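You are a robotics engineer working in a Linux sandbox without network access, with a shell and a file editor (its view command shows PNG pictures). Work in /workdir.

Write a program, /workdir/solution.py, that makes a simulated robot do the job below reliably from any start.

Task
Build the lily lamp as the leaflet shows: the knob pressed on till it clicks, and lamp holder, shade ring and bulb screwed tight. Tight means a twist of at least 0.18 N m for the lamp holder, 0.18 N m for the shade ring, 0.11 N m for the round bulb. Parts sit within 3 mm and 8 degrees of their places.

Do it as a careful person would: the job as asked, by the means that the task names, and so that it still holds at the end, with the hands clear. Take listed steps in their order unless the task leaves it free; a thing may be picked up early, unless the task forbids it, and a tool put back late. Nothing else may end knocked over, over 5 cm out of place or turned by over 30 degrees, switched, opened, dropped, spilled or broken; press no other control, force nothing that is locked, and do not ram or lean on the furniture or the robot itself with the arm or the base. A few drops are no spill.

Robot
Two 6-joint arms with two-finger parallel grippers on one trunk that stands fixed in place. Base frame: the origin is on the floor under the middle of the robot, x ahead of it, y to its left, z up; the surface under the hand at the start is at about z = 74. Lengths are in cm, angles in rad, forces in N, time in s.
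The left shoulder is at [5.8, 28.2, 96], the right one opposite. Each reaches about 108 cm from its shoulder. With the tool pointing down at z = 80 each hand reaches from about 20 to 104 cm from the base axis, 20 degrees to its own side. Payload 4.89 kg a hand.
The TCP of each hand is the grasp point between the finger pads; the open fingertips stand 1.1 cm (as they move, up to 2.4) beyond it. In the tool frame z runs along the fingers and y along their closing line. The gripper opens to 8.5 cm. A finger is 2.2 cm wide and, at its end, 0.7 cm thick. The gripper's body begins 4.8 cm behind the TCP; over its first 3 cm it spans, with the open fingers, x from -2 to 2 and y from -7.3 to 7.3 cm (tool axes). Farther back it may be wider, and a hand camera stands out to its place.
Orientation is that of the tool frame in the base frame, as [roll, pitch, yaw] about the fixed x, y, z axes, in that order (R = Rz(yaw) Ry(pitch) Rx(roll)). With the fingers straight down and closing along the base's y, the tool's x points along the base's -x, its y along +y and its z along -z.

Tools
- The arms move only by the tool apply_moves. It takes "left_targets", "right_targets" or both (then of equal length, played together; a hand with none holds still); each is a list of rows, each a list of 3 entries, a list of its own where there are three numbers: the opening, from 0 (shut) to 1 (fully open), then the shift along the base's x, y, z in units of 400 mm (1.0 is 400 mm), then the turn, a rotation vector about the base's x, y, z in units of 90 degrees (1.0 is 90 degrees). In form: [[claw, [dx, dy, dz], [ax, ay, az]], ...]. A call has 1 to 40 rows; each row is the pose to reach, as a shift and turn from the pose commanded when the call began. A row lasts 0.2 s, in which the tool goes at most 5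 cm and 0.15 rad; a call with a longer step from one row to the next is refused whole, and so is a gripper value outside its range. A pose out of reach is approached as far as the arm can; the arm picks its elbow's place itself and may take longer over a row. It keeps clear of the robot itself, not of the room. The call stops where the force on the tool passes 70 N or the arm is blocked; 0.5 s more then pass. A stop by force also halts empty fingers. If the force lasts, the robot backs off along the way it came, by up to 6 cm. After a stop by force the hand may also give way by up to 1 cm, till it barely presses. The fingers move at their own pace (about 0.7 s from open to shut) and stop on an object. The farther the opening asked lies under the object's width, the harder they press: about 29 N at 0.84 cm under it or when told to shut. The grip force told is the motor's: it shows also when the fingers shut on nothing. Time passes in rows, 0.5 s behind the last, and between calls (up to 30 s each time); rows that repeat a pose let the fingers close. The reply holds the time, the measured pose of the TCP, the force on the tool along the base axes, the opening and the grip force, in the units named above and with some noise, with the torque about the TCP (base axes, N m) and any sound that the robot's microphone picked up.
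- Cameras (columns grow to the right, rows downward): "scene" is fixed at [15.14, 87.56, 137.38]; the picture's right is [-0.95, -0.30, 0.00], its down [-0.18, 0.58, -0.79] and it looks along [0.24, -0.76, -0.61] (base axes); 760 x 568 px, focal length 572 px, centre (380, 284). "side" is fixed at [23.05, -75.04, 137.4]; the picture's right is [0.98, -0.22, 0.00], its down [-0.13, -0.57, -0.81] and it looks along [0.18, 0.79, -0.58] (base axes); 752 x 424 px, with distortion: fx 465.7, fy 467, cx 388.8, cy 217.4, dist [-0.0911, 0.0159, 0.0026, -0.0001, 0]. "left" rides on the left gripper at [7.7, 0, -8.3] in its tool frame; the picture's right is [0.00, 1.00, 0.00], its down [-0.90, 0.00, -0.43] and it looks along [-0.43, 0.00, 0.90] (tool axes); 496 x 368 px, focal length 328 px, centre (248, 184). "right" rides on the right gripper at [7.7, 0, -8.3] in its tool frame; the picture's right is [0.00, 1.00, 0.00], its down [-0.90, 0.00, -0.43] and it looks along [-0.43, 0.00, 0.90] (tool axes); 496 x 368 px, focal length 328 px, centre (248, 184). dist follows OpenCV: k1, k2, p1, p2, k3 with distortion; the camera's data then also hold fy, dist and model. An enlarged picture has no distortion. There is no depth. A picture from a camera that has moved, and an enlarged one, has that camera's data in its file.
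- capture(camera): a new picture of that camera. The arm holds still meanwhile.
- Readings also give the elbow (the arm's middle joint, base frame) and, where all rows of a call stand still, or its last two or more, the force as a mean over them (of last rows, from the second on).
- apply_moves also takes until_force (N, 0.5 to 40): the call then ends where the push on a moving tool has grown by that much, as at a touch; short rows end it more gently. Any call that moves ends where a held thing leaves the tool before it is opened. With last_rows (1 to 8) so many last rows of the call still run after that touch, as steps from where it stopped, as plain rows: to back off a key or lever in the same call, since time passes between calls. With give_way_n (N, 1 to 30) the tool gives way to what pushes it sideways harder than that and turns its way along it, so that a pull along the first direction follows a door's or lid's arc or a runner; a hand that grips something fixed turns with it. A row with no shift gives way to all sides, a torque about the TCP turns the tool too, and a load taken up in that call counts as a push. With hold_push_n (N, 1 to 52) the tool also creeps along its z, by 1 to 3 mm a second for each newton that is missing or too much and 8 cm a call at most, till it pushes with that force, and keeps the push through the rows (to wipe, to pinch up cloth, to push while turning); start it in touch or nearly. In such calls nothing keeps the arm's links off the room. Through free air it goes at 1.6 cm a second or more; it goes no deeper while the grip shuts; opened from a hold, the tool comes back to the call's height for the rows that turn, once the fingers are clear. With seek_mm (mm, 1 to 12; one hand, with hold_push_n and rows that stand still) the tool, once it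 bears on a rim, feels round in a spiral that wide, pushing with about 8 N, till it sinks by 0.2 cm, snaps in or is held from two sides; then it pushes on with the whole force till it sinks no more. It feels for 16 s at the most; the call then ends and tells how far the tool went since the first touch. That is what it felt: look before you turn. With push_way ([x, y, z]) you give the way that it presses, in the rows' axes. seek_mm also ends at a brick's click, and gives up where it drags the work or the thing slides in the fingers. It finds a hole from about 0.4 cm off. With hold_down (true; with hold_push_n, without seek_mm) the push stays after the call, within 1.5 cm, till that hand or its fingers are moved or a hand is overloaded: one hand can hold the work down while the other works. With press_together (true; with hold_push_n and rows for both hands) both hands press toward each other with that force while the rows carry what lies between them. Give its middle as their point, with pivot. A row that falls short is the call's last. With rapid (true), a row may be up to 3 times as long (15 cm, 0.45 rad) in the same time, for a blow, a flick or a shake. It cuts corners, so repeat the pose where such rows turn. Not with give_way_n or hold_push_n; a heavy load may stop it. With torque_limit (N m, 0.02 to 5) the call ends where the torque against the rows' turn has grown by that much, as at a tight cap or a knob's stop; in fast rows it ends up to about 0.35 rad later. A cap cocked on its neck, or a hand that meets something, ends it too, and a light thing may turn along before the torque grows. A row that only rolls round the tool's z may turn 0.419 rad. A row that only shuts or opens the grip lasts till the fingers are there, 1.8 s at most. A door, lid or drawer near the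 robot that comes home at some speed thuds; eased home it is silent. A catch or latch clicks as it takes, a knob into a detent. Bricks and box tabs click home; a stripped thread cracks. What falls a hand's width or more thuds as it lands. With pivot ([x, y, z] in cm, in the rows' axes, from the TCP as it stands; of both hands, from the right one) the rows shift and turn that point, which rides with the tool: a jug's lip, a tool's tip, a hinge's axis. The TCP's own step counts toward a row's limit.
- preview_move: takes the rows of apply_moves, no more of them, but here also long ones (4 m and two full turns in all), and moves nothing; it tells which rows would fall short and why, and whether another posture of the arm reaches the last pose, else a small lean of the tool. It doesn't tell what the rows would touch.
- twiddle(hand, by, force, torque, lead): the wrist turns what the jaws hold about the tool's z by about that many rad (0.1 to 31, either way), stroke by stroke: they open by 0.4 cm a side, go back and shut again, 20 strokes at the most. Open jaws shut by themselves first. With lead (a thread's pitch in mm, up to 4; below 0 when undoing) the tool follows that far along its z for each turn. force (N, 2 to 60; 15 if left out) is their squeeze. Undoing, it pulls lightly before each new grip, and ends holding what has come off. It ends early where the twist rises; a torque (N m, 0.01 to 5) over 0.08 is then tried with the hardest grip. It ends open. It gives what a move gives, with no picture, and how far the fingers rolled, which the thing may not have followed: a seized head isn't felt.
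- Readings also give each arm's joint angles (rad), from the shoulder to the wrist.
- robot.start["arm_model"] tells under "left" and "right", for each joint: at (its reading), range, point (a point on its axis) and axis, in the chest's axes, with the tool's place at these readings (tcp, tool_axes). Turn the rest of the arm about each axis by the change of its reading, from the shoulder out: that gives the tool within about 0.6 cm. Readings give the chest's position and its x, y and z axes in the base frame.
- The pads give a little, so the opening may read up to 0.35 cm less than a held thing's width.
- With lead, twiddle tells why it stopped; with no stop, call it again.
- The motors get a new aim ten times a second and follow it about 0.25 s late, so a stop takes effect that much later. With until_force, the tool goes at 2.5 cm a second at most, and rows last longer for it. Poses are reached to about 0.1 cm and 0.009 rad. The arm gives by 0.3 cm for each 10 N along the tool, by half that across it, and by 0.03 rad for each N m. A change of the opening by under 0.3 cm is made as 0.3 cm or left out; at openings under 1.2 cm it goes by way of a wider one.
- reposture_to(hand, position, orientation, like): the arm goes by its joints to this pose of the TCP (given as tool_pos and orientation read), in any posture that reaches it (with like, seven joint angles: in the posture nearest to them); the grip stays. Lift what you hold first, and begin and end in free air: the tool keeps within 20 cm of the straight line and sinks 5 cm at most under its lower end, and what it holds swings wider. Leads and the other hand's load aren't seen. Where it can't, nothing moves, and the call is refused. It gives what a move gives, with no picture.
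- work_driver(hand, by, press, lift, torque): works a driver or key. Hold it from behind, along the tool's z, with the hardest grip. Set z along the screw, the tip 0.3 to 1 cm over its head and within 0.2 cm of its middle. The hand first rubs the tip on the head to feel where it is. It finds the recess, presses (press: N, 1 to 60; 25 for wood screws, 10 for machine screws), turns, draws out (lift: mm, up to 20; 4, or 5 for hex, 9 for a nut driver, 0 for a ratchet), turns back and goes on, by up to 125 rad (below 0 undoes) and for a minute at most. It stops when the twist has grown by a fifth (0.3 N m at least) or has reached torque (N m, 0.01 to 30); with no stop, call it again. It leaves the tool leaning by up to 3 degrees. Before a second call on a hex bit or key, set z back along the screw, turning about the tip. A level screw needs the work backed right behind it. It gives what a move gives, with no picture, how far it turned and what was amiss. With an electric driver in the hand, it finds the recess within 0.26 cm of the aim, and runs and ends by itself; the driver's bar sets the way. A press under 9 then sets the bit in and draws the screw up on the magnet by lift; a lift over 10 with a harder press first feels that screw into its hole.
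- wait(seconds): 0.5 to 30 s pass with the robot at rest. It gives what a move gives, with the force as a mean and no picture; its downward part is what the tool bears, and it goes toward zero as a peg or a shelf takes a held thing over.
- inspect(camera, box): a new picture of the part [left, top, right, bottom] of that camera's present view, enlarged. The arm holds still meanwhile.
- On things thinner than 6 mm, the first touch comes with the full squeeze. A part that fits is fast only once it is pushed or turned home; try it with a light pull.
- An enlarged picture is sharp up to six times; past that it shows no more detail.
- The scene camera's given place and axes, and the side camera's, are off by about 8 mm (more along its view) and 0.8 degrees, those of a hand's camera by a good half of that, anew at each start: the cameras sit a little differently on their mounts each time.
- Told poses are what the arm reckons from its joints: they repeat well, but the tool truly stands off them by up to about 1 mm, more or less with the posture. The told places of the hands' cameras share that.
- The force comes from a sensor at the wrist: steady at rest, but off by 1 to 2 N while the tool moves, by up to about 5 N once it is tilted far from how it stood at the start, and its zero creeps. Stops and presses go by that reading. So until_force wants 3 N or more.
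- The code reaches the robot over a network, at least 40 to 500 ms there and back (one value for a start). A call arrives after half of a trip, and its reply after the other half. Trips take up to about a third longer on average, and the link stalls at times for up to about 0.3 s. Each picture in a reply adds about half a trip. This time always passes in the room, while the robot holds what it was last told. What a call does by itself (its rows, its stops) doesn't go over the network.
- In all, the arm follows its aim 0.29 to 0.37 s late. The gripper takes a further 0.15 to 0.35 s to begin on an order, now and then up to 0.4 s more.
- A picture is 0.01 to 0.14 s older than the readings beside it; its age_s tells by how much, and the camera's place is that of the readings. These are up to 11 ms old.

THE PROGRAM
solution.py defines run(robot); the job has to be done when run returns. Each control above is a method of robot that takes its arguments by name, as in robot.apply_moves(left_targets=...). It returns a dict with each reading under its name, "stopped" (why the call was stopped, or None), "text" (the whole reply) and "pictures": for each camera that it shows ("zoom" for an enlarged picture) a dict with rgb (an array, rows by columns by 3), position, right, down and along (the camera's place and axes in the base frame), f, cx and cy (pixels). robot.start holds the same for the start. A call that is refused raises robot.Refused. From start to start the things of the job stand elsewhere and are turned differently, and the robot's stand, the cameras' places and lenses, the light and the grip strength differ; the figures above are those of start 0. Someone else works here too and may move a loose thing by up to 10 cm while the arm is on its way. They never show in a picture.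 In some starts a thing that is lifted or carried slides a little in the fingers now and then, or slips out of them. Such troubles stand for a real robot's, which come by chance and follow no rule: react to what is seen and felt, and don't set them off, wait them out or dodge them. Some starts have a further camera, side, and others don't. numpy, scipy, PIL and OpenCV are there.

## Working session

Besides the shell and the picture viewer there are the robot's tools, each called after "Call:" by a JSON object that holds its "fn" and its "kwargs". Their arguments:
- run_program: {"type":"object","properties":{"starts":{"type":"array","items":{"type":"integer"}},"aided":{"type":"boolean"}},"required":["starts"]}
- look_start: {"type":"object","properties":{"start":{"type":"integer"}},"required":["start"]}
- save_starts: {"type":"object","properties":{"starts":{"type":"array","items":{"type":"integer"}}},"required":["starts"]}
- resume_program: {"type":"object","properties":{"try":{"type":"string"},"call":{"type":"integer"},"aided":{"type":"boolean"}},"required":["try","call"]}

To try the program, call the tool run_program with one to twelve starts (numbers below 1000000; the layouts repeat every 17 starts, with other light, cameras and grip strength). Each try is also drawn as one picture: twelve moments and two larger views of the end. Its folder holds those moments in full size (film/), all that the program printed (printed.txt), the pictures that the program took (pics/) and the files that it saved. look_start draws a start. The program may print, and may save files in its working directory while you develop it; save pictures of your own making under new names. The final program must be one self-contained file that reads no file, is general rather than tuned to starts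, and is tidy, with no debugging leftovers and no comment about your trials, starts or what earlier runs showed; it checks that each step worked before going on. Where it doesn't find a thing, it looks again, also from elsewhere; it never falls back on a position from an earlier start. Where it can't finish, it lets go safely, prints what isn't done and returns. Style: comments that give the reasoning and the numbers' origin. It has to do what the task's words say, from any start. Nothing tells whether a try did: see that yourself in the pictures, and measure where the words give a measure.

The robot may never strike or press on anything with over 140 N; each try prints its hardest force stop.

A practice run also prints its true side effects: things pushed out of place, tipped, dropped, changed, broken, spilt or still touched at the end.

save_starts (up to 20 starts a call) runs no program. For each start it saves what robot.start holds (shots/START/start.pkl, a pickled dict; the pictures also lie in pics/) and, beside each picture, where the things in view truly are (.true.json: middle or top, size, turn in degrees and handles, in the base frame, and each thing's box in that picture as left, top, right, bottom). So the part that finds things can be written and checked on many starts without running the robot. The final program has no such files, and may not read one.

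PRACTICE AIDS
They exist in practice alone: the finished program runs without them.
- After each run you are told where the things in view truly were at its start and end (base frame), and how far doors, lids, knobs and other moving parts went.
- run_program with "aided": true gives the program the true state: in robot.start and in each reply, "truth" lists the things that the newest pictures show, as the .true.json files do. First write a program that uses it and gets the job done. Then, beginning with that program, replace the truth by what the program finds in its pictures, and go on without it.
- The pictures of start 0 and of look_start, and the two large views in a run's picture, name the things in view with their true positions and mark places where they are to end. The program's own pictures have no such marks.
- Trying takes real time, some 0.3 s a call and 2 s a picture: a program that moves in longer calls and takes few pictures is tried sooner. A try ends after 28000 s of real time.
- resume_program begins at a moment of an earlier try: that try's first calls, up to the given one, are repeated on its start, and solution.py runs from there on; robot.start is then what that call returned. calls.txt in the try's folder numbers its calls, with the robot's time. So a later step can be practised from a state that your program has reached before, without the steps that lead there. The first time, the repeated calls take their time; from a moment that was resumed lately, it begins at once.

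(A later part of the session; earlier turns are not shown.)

```bash
cd /workdir && cat dev/src/30_edges* dev/src/40_find*
```

```text
# ------------------------------------------------------------------------ pictures

# The hand camera's place and axes (right, down, along) in the tool's frame, as the task gives them.
NOMINAL_MOUNT = pose((7.69, 0, -8.3), rot((0, -np.arcsin(0.43), 0)) @ rot((0, 0, np.pi / 2)))
PICTURE_SIZE, PICTURE_FOCAL, SHARPEST_ZOOM = np.array([496, 368]), 328.0, 6

# Mean and spread of each material's tones less the board's, from pictures under many lights.
BOARD_RGB = np.array([170.0, 137.0, 96.0])
PAINTS = {"wood": ((-0.03, 0.00, 0.00), (0.20, 0.035, 0.03)),
          "table": ((0.05, -0.245, -0.35), (0.25, 0.03, 0.025)),
          "white": ((0.15, -0.195, -0.325), (0.25, 0.03, 0.025)),
          "cream": ((0.12, -0.14, -0.08), (0.25, 0.04, 0.045)),
          "black": ((-1.20, -0.20, -0.30), (0.33, 0.09, 0.11)),
          "olive": ((-0.55, -0.38, 0.06), (0.30, 0.07, 0.12)),
          "dark green": ((-1.25, -0.88, 0.19), (0.40, 0.20, 0.12)),
          "green": ((-0.67, -2.30, 0.46), (0.25, 0.60, 0.12)),
          "deep pink": ((-0.12, 0.84, -0.72), (0.25, 0.14, 0.09)),
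          "pale pink": ((0.15, 0.17, -0.47), (0.25, 0.09, 0.05)),
          "brass": ((-0.35, 0.14, 0.72), (0.45, 0.16, 0.20))}
UNSEEN = 0.3    # the likeness given to what a picture can't show: a little less than even


def tones_of(rgb):
    """Brightness and two hues in logarithms, where a colour cast is a mere offset; the 16 keeps
    the grain of dark places down. Shadows change only the brightness, so that counts less."""
    r, g, b = np.moveaxis(np.log(rgb + 16), -1, 0)
    return np.stack([0.25 * (r + 2 * g + b), 1.5 * (r - g), 1.2 * (g - b)], -1).astype(np.float32)


class Camera:
    """How a hand camera sits on its tool, and how it renders colours."""

    def __init__(self):
        self.mount, self.gains, self.paints = NOMINAL_MOUNT, np.ones(3), dict(PAINTS)


class View:
    """A picture of a hand camera, with the tool's pose and the fingers' gap as it was taken."""

    def __init__(self, camera, picture, tool, gap):
        self.camera, self.tool, self.gap = camera, tool, round(gap, 1)
        self.rgb = cv2.GaussianBlur(np.asarray(picture["rgb"], np.float32), (0, 0), 0.7)
        self.tones = tones_of(self.rgb)
        self.focal, self.centre = picture["f"], np.array([picture["cx"], picture["cy"]]) - 0.5
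        self.size = np.array(self.rgb.shape[1::-1])

    @property
    def eye(self):
        return self.tool @ self.camera.mount

    def pixels(self, seen):
        """Picture places of points in the camera's frame."""
        return self.centre + self.focal * seen[..., :2] / np.maximum(seen[..., 2:], 0.1)

    def project(self, points):
        return self.pixels(carry(inverse(self.eye), points))

    def rays(self, pixels):
        flat = (np.asarray(pixels, float) - self.centre) / self.focal
        return unit(np.concatenate([flat, np.ones_like(flat[..., :1])], -1)) @ self.eye[:3, :3].T

    def on_level(self, pixels, height):
        rays, eye = self.rays(pixels), self.eye[:3, 3]
        return eye + rays * (height - eye[2]) / np.minimum(rays[..., 2:], -0.05)

    def inside(self, pixels, border=3):
        return np.all((pixels > border) & (pixels < self.size - 1 - border), axis=-1)

    def shows(self, points, models):
        """Which points are in the picture, and behind neither the fingers nor these (shape, pose) pairs."""
        to_camera = inverse(self.eye)
        seen = carry(to_camera, points)
        shown = self.inside(self.pixels(seen))
        if shown.any():
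            screens = [(hand_shape(self.gap), self.tool), *models]
            shown[shown] = ~hidden(seen[shown], triangles_of(screens, to_camera))
        return shown

    @property
    def grid(self):
        return np.dstack(np.meshgrid(np.arange(self.size[0]), np.arange(self.size[1])))

    def covered(self, models):
        """A mask of the pixels that these (shape, pose) pairs fill."""
        mask = np.zeros(self.size[::-1], np.uint8)
        for shape, T in models:
            corners = carry(inverse(self.eye) @ T, shape.corners)
            for face in self.pixels(corners[corners[..., 2].min(1) > 1]):
                cv2.fillConvexPoly(mask, np.round(face * 4).astype(np.int32), 1, shift=2)
        return cv2.dilate(mask, np.ones((3, 3))) > 0

    def fingers(self):
        return self.covered([(hand_shape(self.gap), self.tool)])

    def over(self, board, level):
        """For each pixel, the place on a level that it looks at, in the board's frame."""
        return carry(inverse(board), self.on_level(self.grid, level))[..., :2]

    def colours(self):
        return tones_of(self.rgb * self.camera.gains) - tones_of(BOARD_RGB)

    def paint_distances(self):
        """How many spreads each pixel lies from each material. Where red or blue is at the
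        sensor's limit, the true colour may have any more of it."""
        colours, full, distances = self.colours(), self.rgb > 240, {}
        for name, (mean, spread) in self.camera.paints.items():
            off = (colours - np.float32(mean)) / np.float32(spread)
            off[full[..., 0] & (off[..., 1] < 0), 1] = 0
            off[full[..., 2] & (off[..., 2] > 0), 2] = 0
            distances[name] = norm(off)
        return distances

    def likeness(self, kind, board):
        """For each pixel, from 0 to 1, how much more it is like this kind of part than like any other
        material. A colour over 4.5 spreads from all is none of them; glare has lost its colour."""
        distances = dict(self.paint_distances)
        on_board = np.all(np.abs(self.over(board, BOARD_LEVEL)) < BOARD_HALF - 0.3, axis=-1)
        distances["table"] = np.where(on_board, np.inf, distances["table"])
        own = np.min([distances.pop(name) for name in kind.paints], axis=0)
        likeness = np.clip(0.5 + 0.4 * (np.min(list(distances.values()), axis=0).clip(max=4.5) - own), 0, 1)
        likeness[self.rgb[..., 1] > 245] = 0.7
        likeness[self.fingers] = UNSEEN
        return likeness.astype(np.float32)


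# ------------------------------------------------------------------- fitting edges

def triangles_of(models, to_camera):
    """The triangles of (shape, pose) pairs in a camera's frame."""
    return np.vstack([carry(to_camera @ T, shape.triangles) for shape, T in models])


def hidden(seen, triangles):
    """Which points lie behind one of the triangles; all in a camera's frame."""
    triangles = triangles[triangles[:, :, 2].min(1) > 0.5]
    rays, flat = seen / seen[:, 2:], triangles[..., :2] / triangles[..., 2:]
    near = np.all((flat.max(1) > rays[:, :2].min(0)) & (flat.min(1) < rays[:, :2].max(0)), axis=1)
    a, b, c = np.moveaxis(triangles[near], 1, 0)
    volume = (a * np.cross(b, c)).sum(1)
    solid = np.abs(volume) > 1e-7
    # A ray is a mix of a triangle's corners; it hits where all three shares are positive.
    shares = [rays.astype(np.float32) @ (np.cross(p, q)[solid] / volume[solid, None]).T.astype(np.float32)
              for p, q in ((b, c), (c, a), (a, b))]
    hit = np.minimum(np.minimum(shares[0], shares[1]), shares[2]) > 0
    return np.any(hit & ((shares[0] + shares[1] + shares[2]) * (seen[:, 2:] - 0.12) > 1), axis=1)


def visible_lines(view, shape, T, others=()):
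    """The edge points of a shape at T that the view shows, past itself, the fingers
    and the other (shape, pose) pairs."""
    points, ways = shape.lines(carry(inverse(T), view.eye[:3, 3]), 0.1 + 0.025 * shape.radius)
    shown = view.shows(carry(T, points), [(shape, T), *others])
    return points[shown], ways[shown]


def seek_edges(view, pixels, normals, reach):
    """Looks across each expected edge, about reach pixels far. Gives the offset of the
    likeliest edge, and its worth from 0 to 1, which sinks with weakness and distance."""
    step = max(0.7, reach / 6)
    offsets = step * np.arange(-int(2.5 * reach / step) - 3, int(2.5 * reach / step) + 4)
    along = normals[:, ::-1] * [1, -1]
    profile = 0
    for aside in (-1.5, 0, 1.5):
        places = ((pixels + aside * along)[:, None] + offsets[:, None] * normals[:, None]).astype(np.float32)
        profile = profile + cv2.remap(view.tones, places, None, cv2.INTER_LINEAR, borderMode=cv2.BORDER_REPLICATE) / 3
    slope = norm(profile[:, 2:] - profile[:, :-2])
    before, here, after = slope[:, :-2], slope[:, 1:-1], slope[:, 2:]
    vertex = 0.5 * (after - before) / np.maximum(2 * here - before - after, 1e-6)     # of a parabola through the three
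    peak = offsets[2:-2] + step * np.clip(vertex, -0.5, 0.5)
    # Grain alone makes slopes up to about 0.025; 0.1 more is a plain edge.
    strength = np.maximum(here - 0.025, 0) * ((here >= before) & (here >= after))
    nearness = np.exp(-0.5 * (peak / reach) ** 2)
    best = (np.arange(len(pixels)), (strength / (strength + 0.2) * nearness).argmax(1))
    return peak[best], (strength / (strength + 0.05) * nearness)[best]


def fit_edges(scene, doubt, reaches):
    """Finds the parameters for which the shapes' edges lie on those in the pictures.

    scene(parameters) lists (view, shape, pose, other things in the way); doubt is how far
    each parameter may be expected to lie from zero. The search narrows through reaches (cm).
    Gives the parameters and the worth of every edge point in the last round."""
    doubt = np.asarray(doubt, float)
    x, worth = np.zeros(len(doubt)), np.zeros(0)

    def frames(parameters):
        return [inverse(view.eye) @ T for view, _, T, _ in scene(parameters)]

    for reach in reaches:
        sights = [(view, *visible_lines(view, shape, T, others)) for view, shape, T, others in scene(x)]
        for _ in range(3):
            nudged = [frames(x + 1e-4 * direction) for direction in np.eye(len(x))]
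            slopes, misses, weights, worths = [], [], [], []
            for i, ((view, points, ways), M) in enumerate(zip(sights, frames(x))):
                if len(points) == 0:
                    continue
                seen = carry(M, points)
                pixels = view.pixels(seen)
                normals = unit(view.pixels(carry(M, points + 0.01 * ways)) - pixels)[:, ::-1] * [1, -1]
                wide = max(1.0, reach * view.focal / max(seen[:, 2].mean(), 1))
                miss, good = seek_edges(view, pixels, normals, wide)
                slopes.append(np.stack([((view.pixels(carry(N[i], points)) - pixels) * normals).sum(1) / 1e-4
                                        for N in nudged], 1))
                misses.append(miss)
                weights.append(good / wide ** 2)
                worths.append(good)
            if not slopes:
                return x, np.zeros(0)
            J, miss, weight, worth = np.vstack(slopes), *map(np.concatenate, (misses, weights, worths))
            x = x + np.linalg.solve(J.T @ (J * weight[:, None]) + np.diag(doubt ** -2),
                                    J.T @ (weight * miss) - x / doubt ** 2)
    return x, worth


# ------------------------------------------------------------------ finding things

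def find_board(views):
    """The board's pose from overviews: the rectangle of its size that is yellower within than without."""
    share = np.linspace(-1, 1, 25)[:, None]
    sides = [(np.array(normal), np.array(normal[::-1])) for normal in ((1, 0), (-1, 0), (0, 1), (0, -1))]
    rim = np.vstack([(normal + share * along) * BOARD_HALF for normal, along in sides])
    outward = np.repeat([normal for normal, _ in sides], len(share), axis=0)
    places = np.stack(np.meshgrid(np.arange(30.0, 90), np.arange(-25.0, 30)), -1).reshape(-1, 1, 2)
    best, board = 0.0, None
    for yaw in np.arange(-12, 13, 3) * DEG:
        score = 0
        for view in views:
            yellow = np.where(view.fingers, np.nan, cv2.blur(view.tones[..., 2], (5, 5)))
            samples = []
            for aside in (-1.5, 1.5):
                flat = places + (rim + aside * outward) @ rot((0, 0, yaw))[:2, :2].T
                pixels = view.project(np.dstack([flat, np.full(flat.shape[:2], BOARD_LEVEL)])).astype(np.float32)
                samples.append(cv2.remap(yellow, pixels, None, cv2.INTER_NEAREST, borderValue=np.nan))
            score = score + np.nan_to_num(np.clip(samples[0] - samples[1], -0.35, 0.35)).mean(1)
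        if score.max() > best:
            best, board = score.max(), upright((*places[score.argmax(), 0], BOARD_LEVEL), yaw)
    # The step to the table is 0.35, and two overviews see most of the rim.
    return fit_board(views, board, (1.5, 0.7, 0.4)) if best > 0.15 else None


def fit_board(views, board, reaches):
    def placed(x):
        return shift(x[0], x[1]) @ board @ spin(z=x[2])

    return placed(fit_edges(lambda x: [(view, BOARD, placed(x), ()) for view in views], (2, 2, 0.05), reaches)[0])


def balance(view, board):
    """Learns a camera's colours from the board and from the table at its ends. The white
    whorl differs from the table by so little that it has to be told relative to that."""
    camera, outside = view.camera, np.abs(view.over(board, BOARD_LEVEL)) - BOARD_HALF
    on_board = (outside.max(-1) < -1.5) & ~view.fingers
    wood = on_board & (norm(view.tones[..., 1:] - np.median(view.tones[on_board], axis=0)[1:]) < 0.06)
    camera.gains = BOARD_RGB / np.median(view.rgb[wood], axis=0)
    table = (np.abs(outside.max(-1) - 3) < 1.5) & (view.paint_distances["table"] < 3) & (view.rgb.max(-1) < 240)
    if table.sum() > 300:
        offset = (np.median(view.colours()[table], axis=0) - PAINTS["table"][0]) * [0, 1, 1]
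        camera.paints.update({name: (PAINTS[name][0] + offset, PAINTS[name][1]) for name in ("table", "white")})


def ground_level(board, points):
    """The height of what lies under these points: the board or the table."""
    on_board = np.all(np.abs(carry(inverse(board), points)[..., :2]) < BOARD_HALF, axis=-1)
    return np.where(on_board, BOARD_LEVEL, TABLE_LEVEL)


@functools.lru_cache(maxsize=None)
def attitudes(kind):
    """Rotations about 18 degrees apart that cover all ways for a part to stand, lean or lie."""
    spins = np.arange(0, kind.period - 1e-6, min(kind.period / 6, 15 * DEG)) if kind.period else [0.0]
    return np.array([rot((tilt * np.cos(way), tilt * np.sin(way), 0)) @ rot((0, 0, turn)) for tilt in kind.tilts
                     for way in np.linspace(0, TURN, max(1, round(20 * np.sin(tilt))), endpoint=False)
                     for turn in spins])


def about_middle(kind, axes, middles):
    """The poses of a part with these axes and middles."""
    poses = np.tile(np.eye(4), (len(axes), 1, 1))
    poses[:, :3, :3], poses[:, :3, 3] = axes, middles - axes @ kind.shape.middle
    return poses


def depth_below_middle(kind, axes):
    return -((kind.shape.points - kind.shape.middle) @ axes[..., 2, :].T).min(0)


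def match_outlines(view, likeness, kind, poses, slack):
    """How well a part's outline at each of these poses, which share their middle, matches the likeness,
    at the best shift of up to slack (in part radii). Half of a score is for standing out against a band
    around it, half for leaving nothing nearby unexplained. Gives the scores and the shifts in pixels."""
    shape, size = kind.shape, 14     # the picture is scaled till the part's radius is 14 pixels
    middle = carry(inverse(view.eye) @ poses[0], shape.middle)
    centre, scale = view.pixels(middle), shape.radius * view.focal / middle[2] / size
    half, slack = size + 6, int(slack * size)
    steps = scale * np.arange(-half - slack, half + slack + 1)
    window = cv2.remap(cv2.GaussianBlur(likeness, (0, 0), 0.4 * scale),
                       (np.dstack(np.meshgrid(steps, steps)) + centre).astype(np.float32), None,
                       cv2.INTER_LINEAR, borderValue=UNSEEN)
    side = 2 * half + 1
    patches = np.lib.stride_tricks.sliding_window_view(window, (side, side)).reshape(-1, side * side)

    M = (inverse(view.eye) @ poses).astype(np.float32)
    cloud = kind.coloured(shape.radius / size / 1.5).astype(np.float32)
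    pixels = view.pixels(cloud @ M[:, :3, :3].transpose(0, 2, 1) + M[:, None, :3, 3])
    column, row = np.moveaxis(np.clip(np.round((pixels - centre) / scale) + half, 2, side - 3).astype(int), -1, 0)
    within = np.zeros((len(poses), side, side), np.uint8)
    within[np.arange(len(poses))[:, None], row, column] = 1
    band = cv2.dilate(within.reshape(-1, side), np.ones((5, 5))).reshape(within.shape) - within
    within, band = (mask.reshape(len(poses), -1).astype(np.float32) for mask in (within, band))
    contrast = (within / within.sum(1, keepdims=True) - band / band.sum(1, keepdims=True)) @ patches.T
    within -= within.mean(1, keepdims=True)
    spread = norm(within)[:, None]
    scores = (contrast + within @ patches.T / spread / np.maximum(spread, side * patches.std(1))) / 2
    row, column = np.divmod(scores.argmax(1), 2 * slack + 1)
    return scores.max(1), scale * (np.stack([column, row], 1) - slack)


def colour_share(thing, views, board, screens):
    """How much the pictures have a thing's own colour where they should show it, from 0 to 1."""
    kind, values = thing.kind, []
    points = carry(thing.pose, kind.coloured(kind.shape.radius / 12))
    for view in views:
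        column, row = np.round(view.project(points[view.shows(points, [thing.model] + screens)])).astype(int).T
        values.extend(view.likeness(kind, board)[row, column])
    return np.mean(values) if values else 0.0


def guesses(view, likeness, kind, pixel, level):
    """The best (score, thing) near a pixel for each of the ways to rest on a level:
    upright, leaning, lying and upside down."""
    axes = attitudes(kind)
    heights = level + depth_below_middle(kind, axes)
    poses = about_middle(kind, axes, view.on_level(pixel, heights[0]))
    scores, shifts = match_outlines(view, likeness, kind, poses, 0.6)
    ways = np.digitize(np.arccos(np.clip(axes[:, 2, 2], -1, 1)), np.array([9, 45, 135]) * DEG)
    found = []
    for way in np.unique(ways):
        i = np.where(ways == way, scores, -1).argmax()
        middle = view.on_level(pixel + shifts[i], heights[i])
        found.append((scores[i], Thing(kind, pose(middle - axes[i] @ kind.shape.middle, axes[i]))))
    return found


def spots(view, likeness, kind, level, count):
    """The pixels that stand out most in the likeness, at the size of this kind of part."""
    radius = kind.shape.radius * view.focal / (view.eye[2, 3] - level)
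    shrink = max(1.0, radius / 6)
    small = cv2.resize(likeness, None, fx=1 / shrink, fy=1 / shrink, interpolation=cv2.INTER_AREA)
    near, far = (cv2.GaussianBlur(small, (0, 0), share * radius / shrink) for share in (0.55, 1.5))
    response = near - far
    peaks = np.argwhere((response >= cv2.dilate(response, np.ones((7, 7)))) & (response > 0.06))
    peaks = peaks[np.argsort(-response[tuple(peaks.T)])[:count]]
    return (peaks[:, ::-1] + 0.5) * shrink - 0.5


def fit_thing(thing, views, screens, doubt, reaches, frame=None):
    """Moves a thing till its edges fit, and tells how well they do. The doubts are for shifts along
    and turns about the axes of the frame, which is upright in the thing's middle if not given."""
    frame = pose(thing.middle) if frame is None else frame
    within = inverse(frame) @ thing.pose

    def placed(x):
        return frame @ pose(x[:3], rot(x[3:])) @ within

    x, worth = fit_edges(lambda x: [(view, thing.kind.shape, placed(x), screens) for view in views], doubt, reaches)
    return Thing(thing.kind, placed(x)), (worth.mean() if len(worth) > 10 else 0.0)


def search(views, kind, count, board, known):
    """Looks through pictures from above for so many parts of a kind, beside the known things."""
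    found = []
    for view in views:
        likeness = view.likeness(kind, board)
        likeness[view.covered([thing.model for thing in known])] = 0.1
        # Beyond the table's near edge, 5 cm from the board's, floor and stand mimic dark parts.
        beyond = view.over(board, TABLE_LEVEL)[..., 0] < -BOARD_HALF[0] - 5
        likeness[beyond] = np.minimum(likeness[beyond], UNSEEN)
        for pixel in spots(view, likeness, kind, BOARD_LEVEL, count + 2):
            level = float(ground_level(board, view.on_level(pixel, BOARD_LEVEL)))
            for score, thing in guesses(view, likeness, kind, pixel, level):
                # Most parts rest the usual way, and the leaflet behind the board has pictures of them all.
                unusual = abs(tilt_of(thing.pose) - kind.tilts[0]) > 0.1
                behind = carry(inverse(board), thing.middle)[0] > BOARD_HALF[0]
                found.append((score - 0.06 * unusual - 0.25 * behind, view, thing))
    chosen = []
    for score, view, thing in sorted(found, key=lambda entry: -entry[0]):
        if score > 0.3 and len(chosen) < count and all(
                norm(thing.middle - other.middle) > max(2.1, 0.7 * kind.shape.radius) for other in chosen):
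            lean = 1e-3 if tilt_of(thing.pose) < 0.1 else 0.1
            chosen.append(fit_thing(thing, [view], [], (0.5, 0.5, 0.05, lean, lean, 0.1), (0.4, 0.2))[0])
    return chosen


def suggestions(views, maps, kind, middle):
    """A few clearly different poses for a part near a middle that match its outline in all views."""
    axes, total, normal, pull = attitudes(kind), 0, 0, 0
    for view, likeness in zip(views, maps):
        scores, shifts = match_outlines(view, likeness, kind, about_middle(kind, axes, middle), 0.7)
        rays = view.rays(view.project(middle) + shifts)
        across = np.eye(3) - rays[:, :, None] * rays[:, None]
        total, normal, pull = total + scores / len(views), normal + across, pull + across @ view.eye[:3, 3]
    poses = about_middle(kind, axes, np.linalg.solve(normal, pull[..., None])[..., 0])    # where the rays meet
    telling, chosen = ([0, 2] if kind is LEAF else [2]), []
    for i in np.argsort(-total):
        if len(chosen) < 5 and total[i] > total.max() - 0.2 and all(
                (axes[i] * T[:3, :3]).sum(0)[telling].min() < np.cos(30 * DEG) for T in chosen):
            chosen.append(poses[i])
    return [Thing(kind, T) for T in chosen]


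def measure(thing, views, board, others):
    """A part's exact pose from close pictures out of different directions, or None if they
    don't show it. Every way to rest is tried, since from above they look much alike."""
    kind, screens = thing.kind, [other.model for other in others]
    maps = [np.where(v.covered(screens), UNSEEN, v.likeness(kind, board)) for v in views]

    def judged(guess, reaches):
        fitted, worth = fit_thing(guess, views, screens, (0.5, 0.5, 0.5, 0.2, 0.2, 0.2), reaches)
        outline = np.mean([match_outlines(v, m, kind, fitted.pose[None], 0.15)[0][0] for v, m in zip(views, maps)])
        return worth + outline, outline, fitted

    tries = [judged(guess, (0.6, 0.3, 0.15, 0.08, 0.05)) for guess in suggestions(views, maps, kind, thing.middle)]
    _, outline, best = max(tries, key=lambda entry: entry[0])
    if tilt_of(best.pose) > 4 * DEG:
        # A shadow's edge can hold a tilted part's fit off by some degrees; new starts shake it loose.
        tries += [judged(best.swivelled(turn), (0.3, 0.15, 0.08, 0.05))
                  for turn in 10 * DEG * np.vstack([np.eye(3), -np.eye(3)])]
        _, outline, best = max(tries, key=lambda entry: entry[0])
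    return settle(best, views, board, screens) if outline > 0.25 else None


def resting(kind, axes, place, level):
    """A part with these axes, its middle over a place and its lowest point on a level."""
    middle = np.append(place[:2], level + depth_below_middle(kind, axes))
    return Thing(kind, pose(middle - axes @ kind.shape.middle, axes))


def settle(thing, views, board, screens):
    """Pictures from above tell tilt and height least well. So a part that is close to
    standing or lying flat on the board or the table is taken to do just that."""
    kind = thing.kind
    if kind.reversible and tilt_of(thing.pose) > np.pi / 2:
        thing = Thing(kind, thing.pose @ turned_over(kind))
    globe = carry(thing.pose, GLOBE_HEIGHT * UP)
    if kind is BULB and norm(globe - carry(board @ STAND_PLACE, GLOBE_HEIGHT * UP)) < 0.7:
        thing = Thing(kind, pose(globe - GLOBE_HEIGHT * UP))    # the stand hides the cap, which would tell the tilt
    tilt, cloud = tilt_of(thing.pose), thing.cloud()
    levels = np.unique(ground_level(board, cloud))
    level = levels[np.abs(levels - cloud[:, 2].min()).argmin()]
    flat = kind.lying if len(levels) == 1 and abs(tilt - kind.lying) < 14 * DEG else 0.0
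    axes = rot(unit(between(UP, thing.pose[:3, 2])) * (flat - tilt)) @ thing.pose[:3, :3]
    settled = resting(kind, axes, thing.middle, level)
    if (not flat and tilt > 4 * DEG) or abs(settled.middle[2] - thing.middle[2]) > 0.35:    # it leans on something
        return thing
    return fit_thing(settled, views, screens, (0.2, 0.2, 1e-4, 1e-5, 1e-5, 0.1), (0.15, 0.08, 0.04))[0]


def turned_over(kind):
    return shift(z=kind.height) @ spin(x=np.pi)
```

```bash
cd /workdir && cat dev/src/45_lamp* dev/src/50_plan* dev/src/55_load*
```

```text
# ---------------------------------------------------------------- finding the lamp

def assembled(foot, mounted):
    """The lamp's things in the base frame, from the foot's pose and the parts in its frame."""
    return [Thing(FOOT, foot)] + [Thing(part.kind, foot @ part.pose) for part in mounted]


def mean_over(views, maps, points, poses):
    """For each pose, the mean of the views' maps over the points that ride on it."""
    places = points @ poses[:, :3, :3].transpose(0, 2, 1) + poses[:, None, :3, 3]
    samples = np.array([cv2.remap(values, view.project(places).astype(np.float32), None, cv2.INTER_LINEAR,
                                  borderValue=np.nan) for view, values in zip(views, maps)])
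    seen = np.isfinite(samples).sum((0, 2))
    return np.nansum(samples, (0, 2)) / np.maximum(seen, len(points))


def lamp_likeness(views, board, things, poses, screens=()):
    """How well each pose of the lamp puts these things of it onto their own colours. Only the
    points count that the screens, (shape, pose) pairs, leave in sight from high above."""
    eye, scores, weights = inverse(shift(z=50) @ spin(x=np.pi)), [], []
    for thing in things:
        points = carry(thing.pose, thing.kind.coloured(0.5))
        if screens:
            points = points[~hidden(carry(eye, points), triangles_of(screens, eye))]
        if len(points):
            scores.append(mean_over(views, [view.likeness(thing.kind, board) for view in views],
                                    points[::len(points) // 80 + 1], poses))
            weights.append(len(points))
    return np.average(scores, axis=0, weights=weights)


def find_lamp(views, board, mounted, yaw):
    """The foot's pose to a centimetre, from overviews of the board; None if they don't show it."""
    xs, ys = (np.arange(-half, half) for half in BOARD_HALF)
    poses = np.array([upright(carry(board, (x, y, 0)), yaw) for x in xs for y in ys])
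    things = assembled(np.eye(4), mounted)
    broad = [thing for thing in things if thing.kind in (FOOT, CALYX, *WHORLS)]
    scores = lamp_likeness(views, board, broad, poses, [thing.model for thing in things])
    return poses[scores.argmax()] if scores.max() > 0.45 else None


def find_lamp_yaw(views, board, foot, mounted):
    """The foot's pose with its turn. On the bare foot only the knob's shaft tells that: a small
    spot that is less olive than what is round it, and unlike glare is so from every side."""
    poses = np.array([foot @ spin(z=turn) for turn in np.arange(0, 360, 2) * DEG])
    if mounted:
        telling = [part for part in mounted if part.kind in (KNOB, LEAF)]
        return poses[lamp_likeness(views, board, telling, poses).argmax()]
    maps = []
    for view in views:
        olive, scale = view.likeness(FOOT, board), view.focal / norm(view.eye[:3, 3] - foot[:3, 3])
        maps.append(cv2.GaussianBlur(olive, (0, 0), 0.7 * scale) - cv2.GaussianBlur(olive, (0, 0), 0.15 * scale))
    return poses[mean_over(views, maps, SHAFT + np.outer((0.4, 0.7, 1.0), UP) * SHAFT_LENGTH, poses).argmax()]


def fit_lamp(views, foot, mounted, screens, doubt, reaches):
    """Shifts and turns the lamp till the edges of its fast parts fit; tells how well they do."""
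    def placed(x):
        return shift(*x[:3]) @ foot @ spin(z=x[3])

    def scene(x):
        things = assembled(placed(x), mounted)
        return [(view, *thing.model, [other.model for other in things if other is not thing] + screens)
                for view in views for thing in things if thing.kind in (FOOT, KNOB, HOLDER)]

    x, worth = fit_edges(scene, doubt, reaches)
    return placed(x), worth


def calibrate(views, foot, reaches):
    """Sets a camera's mount from its pictures of the bare foot, and gives the foot's pose. The
    mount is told to be off by some 5 mm and 0.5 degrees; rolling the hand tells that from the foot's place."""
    camera, start = views[0].camera, views[0].camera.mount

    def scene(x):
        camera.mount = start @ pose(x[:3], rot(x[3:6]))
        return [(view, FOOT.shape, shift(x[6], x[7]) @ foot @ spin(z=x[8]), ()) for view in views]

    x, worth = fit_edges(scene, [0.5] * 3 + [0.01] * 3 + [1, 1, 0.05], reaches)
    return scene(x)[0][2], (worth.mean() if len(worth) else 0.0)

# ------------------------------------------------------------------ keeping clear

CORNERS = np.array(list(itertools.product((-1, 1), repeat=3)))
JOINT_RADIUS = 6.0      # of balls round the joints of the wrist
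LEAST_ROOM = 0.3        # three times the error of the arm and of what is measured


def box_distances(coordinates, gap):
    """How far each of the hand's boxes is from points, whose x, y and z in the tool's frame are given."""
    middles, halves = hand_boxes(round(gap, 1))
    return np.sqrt(sum(np.maximum(np.abs(along - middle[:, None]) - half[:, None], 0) ** 2
                       for along, middle, half in zip(coordinates, middles.T, halves.T)))


class Room:
    """What the hand must keep clear of. The fingertips may come close to what they work
    on (near); everything else of the hand, and all other things (far), want more room."""

    def __init__(self, board, near, far):
        self.board = board
        rim = BOARD.cloud(0.4)
        rim = rim[(rim[:, 2] == 0) & np.any(np.abs(rim[:, :2]) > BOARD_HALF - 0.01, axis=1)]
        close = np.vstack([carry(board, rim)] + [thing.cloud() for thing in near])
        self.points = np.asfortranarray(np.vstack([close] + [thing.cloud() for thing in far]))
        self.is_near = np.arange(len(self.points)) < len(close)
        self.tree = cKDTree(self.points)

    def headroom(self, points):
        """How far points are from the ground and from the zones of things that aren't measured:
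        the leaflet, which leans back from just behind the board and ends at z = 100.5; the potted
        flowers beyond the board's far right corner; and the robot's own trunk, a beam that ends
        at x = 16 and z = 80, with the arms' bases on its ends and a mast behind its middle."""
        x, y, _ = np.moveaxis(carry(inverse(self.board), points), -1, 0)
        z = points[..., 2]
        leaflet = np.maximum(0.89 * (BOARD_HALF[0] + 0.5 + 0.5 * (z - TABLE_LEVEL) - x), z - 101.5)
        flowers = np.max([24 - x, y + 46, z - 110], axis=0)
        between_bases = np.minimum(20 - np.abs(points[..., 1]), np.minimum(z - 80, points[..., 0]))
        trunk = np.max([points[..., 0] - 16, z - 112, between_bases], axis=0)
        return np.min([z - ground_level(self.board, points), leaflet, flowers, trunk], axis=0)

    def hand_room(self, T, gap):
        """The room round the hand at T, up to 4 cm; below zero if even the fingertips lack theirs."""
        middles, halves = hand_boxes(round(gap, 1))
        free = self.headroom(carry(T, middles[:, None] + halves[:, None] * CORNERS)).min(1)
        tips, rest = free[:4].min(), min(free[4:].min(), 4.0)
        x, y, z = local = (T[:3, :3].T @ (self.points - T[:3, 3]).T).astype(np.float32)
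        around = (np.abs(x - 2) < 12) & (np.abs(y) < 12) & (np.abs(z + 13) < 20)
        if around.any():
            distances = box_distances(local[:, around], gap)
            to_tips, near = distances[:4].min(0), self.is_near[around]
            tips = min(tips, to_tips[near].min(initial=4))
            rest = min(rest, to_tips[~near].min(initial=4), distances[4:].min())
        return rest if tips > 0.08 else -1.0

    def way_room(self, poses, gap):
        """The least room round the hand along a way."""
        least = np.inf
        for T in poses:
            least = min(least, self.hand_room(T, gap))
            if least < LEAST_ROOM:
                break
        return least

    def placing_room(self, Q, kind):
        """The least room round a hand that sets a part down at Q, opens and rises."""
        return min(self.hand_room(Q, width_of(kind)), self.way_room(above(Q), width_of(kind) + PLAY))

    def room_for(self, points):
        return min(self.tree.query(points, distance_upper_bound=8)[0].min(), self.headroom(points).min())

    def suits(self, arm, T):
        """Whether the arm reaches T with its wrist clear."""
        return arm.reaches(T) and self.room_for(arm.solve(T)[1]) > JOINT_RADIUS

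    def allows(self, hand, goal):
        """Whether a hand, with its load as that sits now, can set this down at a goal and let go."""
        Q = goal @ inverse(hand.load.pose)
        return all(self.suits(hand, T) for T in above(Q)) and self.placing_room(Q, hand.load.kind) >= LEAST_ROOM


# ---------------------------------------------------------------- planning a grip

# For each kind: the width that the pads close on; the heights on the part, best first, that the pads'
# lowest corner may come down to (over the petals' necks, over the holder's flange); and the directions
# in which they can close (on a whorl between the petals).
ALL_ROUND, BETWEEN_PETALS = np.arange(0, 360, 15), np.arange(30, 360, 60)
GRIPS = {KNOB: (2.2, (0.3,), ALL_ROUND), SLEEVE: (2.18, (0.7, 0.3), ALL_ROUND),
         LEAF: (2.37, (0.2, 0.45), ALL_ROUND), CALYX: (2.58, (0.5,), np.arange(0, 360, 18)),
         HOLDER: (2.72, (2.2,), ALL_ROUND), RING: (4.16, (0.25, 0.5), ALL_ROUND),
         BULB: (2 * GLOBE_RADIUS, (GLOBE_HEIGHT - 1,), ALL_ROUND),
         **dict.fromkeys(WHORLS, (4.1, (0.5,), BETWEEN_PETALS))}
PLAY = 0.9              # how much wider than a part the fingers open
STEEPEST = 65 * DEG     # beyond this lean the wrist comes down to the table


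def width_of(kind):
    return GRIPS[kind][0]


def grip(kind, closing, lean, floor, lying):
    """The tool's pose in a part's frame: closing across its axis in the given direction, and
    leaning from that axis about the closing line."""
    tip, slant = tip_reach(width_of(kind)), abs(lean)
    axes = spin(z=closing - np.pi / 2) @ spin(y=-lean) @ FINGERS_DOWN
    if kind is BULB:
        return shift(z=GLOBE_HEIGHT) @ axes @ shift(z=GLOBE_HEIGHT - floor - tip)
    if slant > np.pi / 2:
        return turned_over(kind) @ grip(kind, -closing, np.sign(lean) * (np.pi - slant), 0.3, lying)
    # A leaning pad covers most of a low hub if its lowest corner is near the part's axis. On a lying
    # part its other corner (the pad is 2.2 wide) has to stay 0.2 over the ground.
    aside = max(0.3, 1.1 - 1.55 * slant, (2.2 * np.cos(slant) - width_of(kind) / 2 + 0.2) if lying else 0)
    corners = carry(axes, [(-1.1, 0, tip), (1.1, 0, tip)])
    lowest, other = corners[np.argsort(corners[:, 2])]
    return pose(unit((lowest - other) * [1, 1, 0]) * aside + floor * UP - lowest) @ axes


def grips(kind, tilt, straight):
    """All grips on a part that is so tilted, each with a cost. A straight grip has the tool along its axis."""
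    _, floors, closings = GRIPS[kind]
    leans = [0.0] if straight else np.unique(np.round(np.append(np.arange(-170, 180, 10) * DEG, [tilt, -tilt]), 3))
    rolls = np.arange(-90, 90, 30) * DEG if kind is BULB and not straight else [0.0]    # a ball takes any
    for closing, lean, roll, (rank, floor) in itertools.product(closings * DEG, leans, rolls, enumerate(floors)):
        yield 0.15 * rank + 0.3 * abs(roll), grip(kind, closing, lean, floor, tilt > 60 * DEG) @ spin(z=roll)


def spares_petals(kind, G):
    """Whether the shut fingers touch only the hub. If they met a petal, they would turn the part."""
    cloud = kind.shape.cloud(0.15)
    reach = norm(cloud[:, :2])
    petals = cloud[(reach > width_of(kind) / 2 + 0.1) & (reach < 4.5)]
    return not kind.period or box_distances(carry(inverse(G), petals).T, width_of(kind)).min() > 0.08


def grip_centre(kind):
    """The place on a part's axis that lies between the pads."""
    floor = GRIPS[kind][1][0]
    return UP * (GLOBE_HEIGHT if kind is BULB else (floor + min(kind.height, floor + 2)) / 2)


def squared(thing):
    """The frames to lay grips out in. A round part's is turned so that x points downhill, which makes
    one closing line level; a reversible part has one for each end."""
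    T = thing.pose
    if not thing.kind.period:
        T = pose(T[:3, 3], rot(between(UP, T[:3, 2])) @ rot((0, 0, np.arctan2(T[1, 2], T[0, 2]) * (tilt_of(T) > 0.01))))
    return [T, T @ turned_over(thing.kind)] if thing.kind.reversible and tilt_of(T) > 45 * DEG else [T]


def lean_of(tool):
    return np.pi - tilt_of(tool)


def way_in(P, threaded):
    """The poses on the way to a grip P: a start, a place to look from, and one just over it.
    The way runs along the fingers, or along the rod if the part is threaded onto that."""
    over = shift(z=2) @ P
    return [shift(z=back) @ over if threaded else over @ shift(z=-back) for back in (9, 4.5, 0)]


def above(T, heights=(0, 1.5, 3.5, 6, 9, 12, 16)):
    return [shift(z=height) @ T for height in heights]


class Plan:
    """A hand, a part with the tool's pose on it (both in the base frame), and where the part goes."""

    def __init__(self, arm, thing, pick, goal, cost):
        self.arm, self.thing, self.pick, self.goal, self.cost = arm, thing, pick, goal, cost


def best_plan(arms, thing, goals, pick_room, place_room, lamp_room, straight=False, shunned=()):
    """The cheapest grip that can take a thing and bring it to one of the goal poses, or None.
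    Leaning costs, so does little room, and so does reaching over to the other arm's side.

    The goals differ only by turns about the upright. pick_room has the thing in it; lamp_room and
    place_room haven't. Plans like the shunned ones are passed over."""
    kind, gap = thing.kind, width_of(thing.kind) + PLAY
    options = []
    for T in squared(thing):
        for cost, G in grips(kind, tilt_of(T), straight):
            at_pick, at_goal = lean_of(T @ G), lean_of(goals[0] @ G)
            if max(at_pick, at_goal) < STEEPEST:
                # Fingers that close on a slope push the part along before they both hold it.
                options.append((cost + at_pick ** 2 + at_goal ** 2 + at_goal + 2 * (T @ G)[2, 1] ** 2, T, G))

    rooms = {}

    def room_to_place(Q):
        key = np.round(Q, 2).tobytes()
        if key not in rooms:
            rooms[key] = place_room.placing_room(Q, kind)
        return rooms[key]

    best = None
    for cost, T, G in sorted(options, key=lambda option: option[0]):
        if best and cost + 0.15 > best.cost:
            break
        if not spares_petals(kind, G) or not any(room_to_place(goal @ G) >= LEAST_ROOM for goal in goals):
            continue
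        P = T @ G
        path = way_in(P, thing.threaded)
        path += above(path[0], (4, 8, 13))
        able = [arm for arm in arms if all(pick_room.suits(arm, X) for X in [P] + path[:4])
                and not any(plan.arm is arm and norm(rotvec(P @ inverse(plan.pick))) < 0.3
                            and norm(P[:3, 3] - plan.pick[:3, 3]) < 2 for plan in shunned)]
        room = pick_room.way_room([P] + path, gap) if able else 0
        if room < LEAST_ROOM or not (thing.threaded or all(
                lamp_room.room_for(carry(X @ inverse(P), thing.cloud(0.6))) > 0.2 for X in path)):
            continue
        for arm, goal in itertools.product(able, goals):
            Q = goal @ G
            total = (cost + 0.3 / min(room, 2) + 0.01 * max(0, arm.sign * P[1, 3] + 5))
            if (best and total + 0.15 > best.cost) or not arm.reaches(Q):
                continue
            if room_to_place(Q) < LEAST_ROOM:
                continue
            rolls = np.array([arm.roll_at(P), arm.roll_at(Q)])      # near its stop the wrist has no play left
            total += 0.3 / min(room_to_place(Q), 2) + 0.01 * np.ptp(rolls) + 0.3 * max(0, np.abs(rolls).max() - 2.5)
            if (best is None or total < best.cost) and all(place_room.suits(arm, X) for X in above(Q, (0, 16))):
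                best = Plan(arm, Thing(kind, T, thing.threaded), P, goal, total)
    return best


def alike(kind, T):
    """The poses in which a part would look as it does at T; for a round part, a choice of them."""
    return [T @ spin(z=turn) for turn in np.arange(0, TURN - 1e-6, kind.period or 15 * DEG)]


# ------------------------------------------------------------- a part in the fingers

def slips(kind):
    """Ways for a part to have moved in the fingers, in a frame with y along the closing line and z along
    the part. The pads keep it centred between them and, unless it is a ball, square to them."""
    moves = [shift(x=0.4), shift(z=0.4)] + [spin(y=swing) for swing in (0.15, 0.35, 0.7)]
    if kind is BULB:
        moves += [spin(x=0.15), spin(x=0.35)]
    if kind.period:
        moves += [spin(z=0.1), spin(z=0.2), spin(z=0.35)]
    return moves + [inverse(move) for move in moves]


def fit_load(part, own, side, screens):
    """Fits a held part to the picture of its hand's own camera and to one from the side.
    Gives the part and how well its edges fit."""
    kind, closing = part.kind, own.tool[:3, 1]
    across = unit(np.cross(closing, part.pose[:3, 2]))
    frame = pose(carry(part.pose, grip_centre(kind)), np.stack([across, closing, np.cross(across, closing)], 1))
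    ray, behind_hand = unit(frame[:3, 3] - own.eye[:3, 3]), screens + [(hand_shape(own.gap, whole=True), own.tool)]
    # The last four are the pictures' own errors: the first tells the distance only by the part's
    # size, to about 1.5 mm, and the second is off by as much as the other arm is.
    doubt = (0.2, 0.02, 0.2, 0.06 if kind is BULB else 0.005, 0.06, 0.1, 0.15, 0.06, 0.06, 0.06)

    def fitted(slip):
        def moved(x):
            return slip @ pose(x[:3], rot(x[3:6]))

        def scene(x):
            T = frame @ moved(x) @ inverse(frame) @ part.pose
            return [(own, kind.shape, pose(x[6] * ray) @ T, screens), (side, kind.shape, pose(x[7:]) @ T, behind_hand)]

        x, worth = fit_edges(scene, doubt, (0.3, 0.15, 0.08, 0.04))
        return (worth.mean() if len(worth) > 10 else 0.0), moved(x)

    worth, slip = fitted(np.eye(4))
    for _ in range(3):
        better, other = max((fitted(slip @ move) for move in slips(kind)), key=lambda entry: entry[0])
        if better < worth + 0.02:
            break
        worth, slip = better, other
    # Unless the part has plainly slid, the distance at which it was taken is better than both.
    if norm(slip[:3, 3]) < 0.2:
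        along = ray @ frame[:3, :3]
        slip = pose(-along * (along @ slip[:3, 3])) @ slip
    else:
        worth, slip = fitted(slip)
    return Thing(kind, frame @ slip @ inverse(frame) @ part.pose), worth
```

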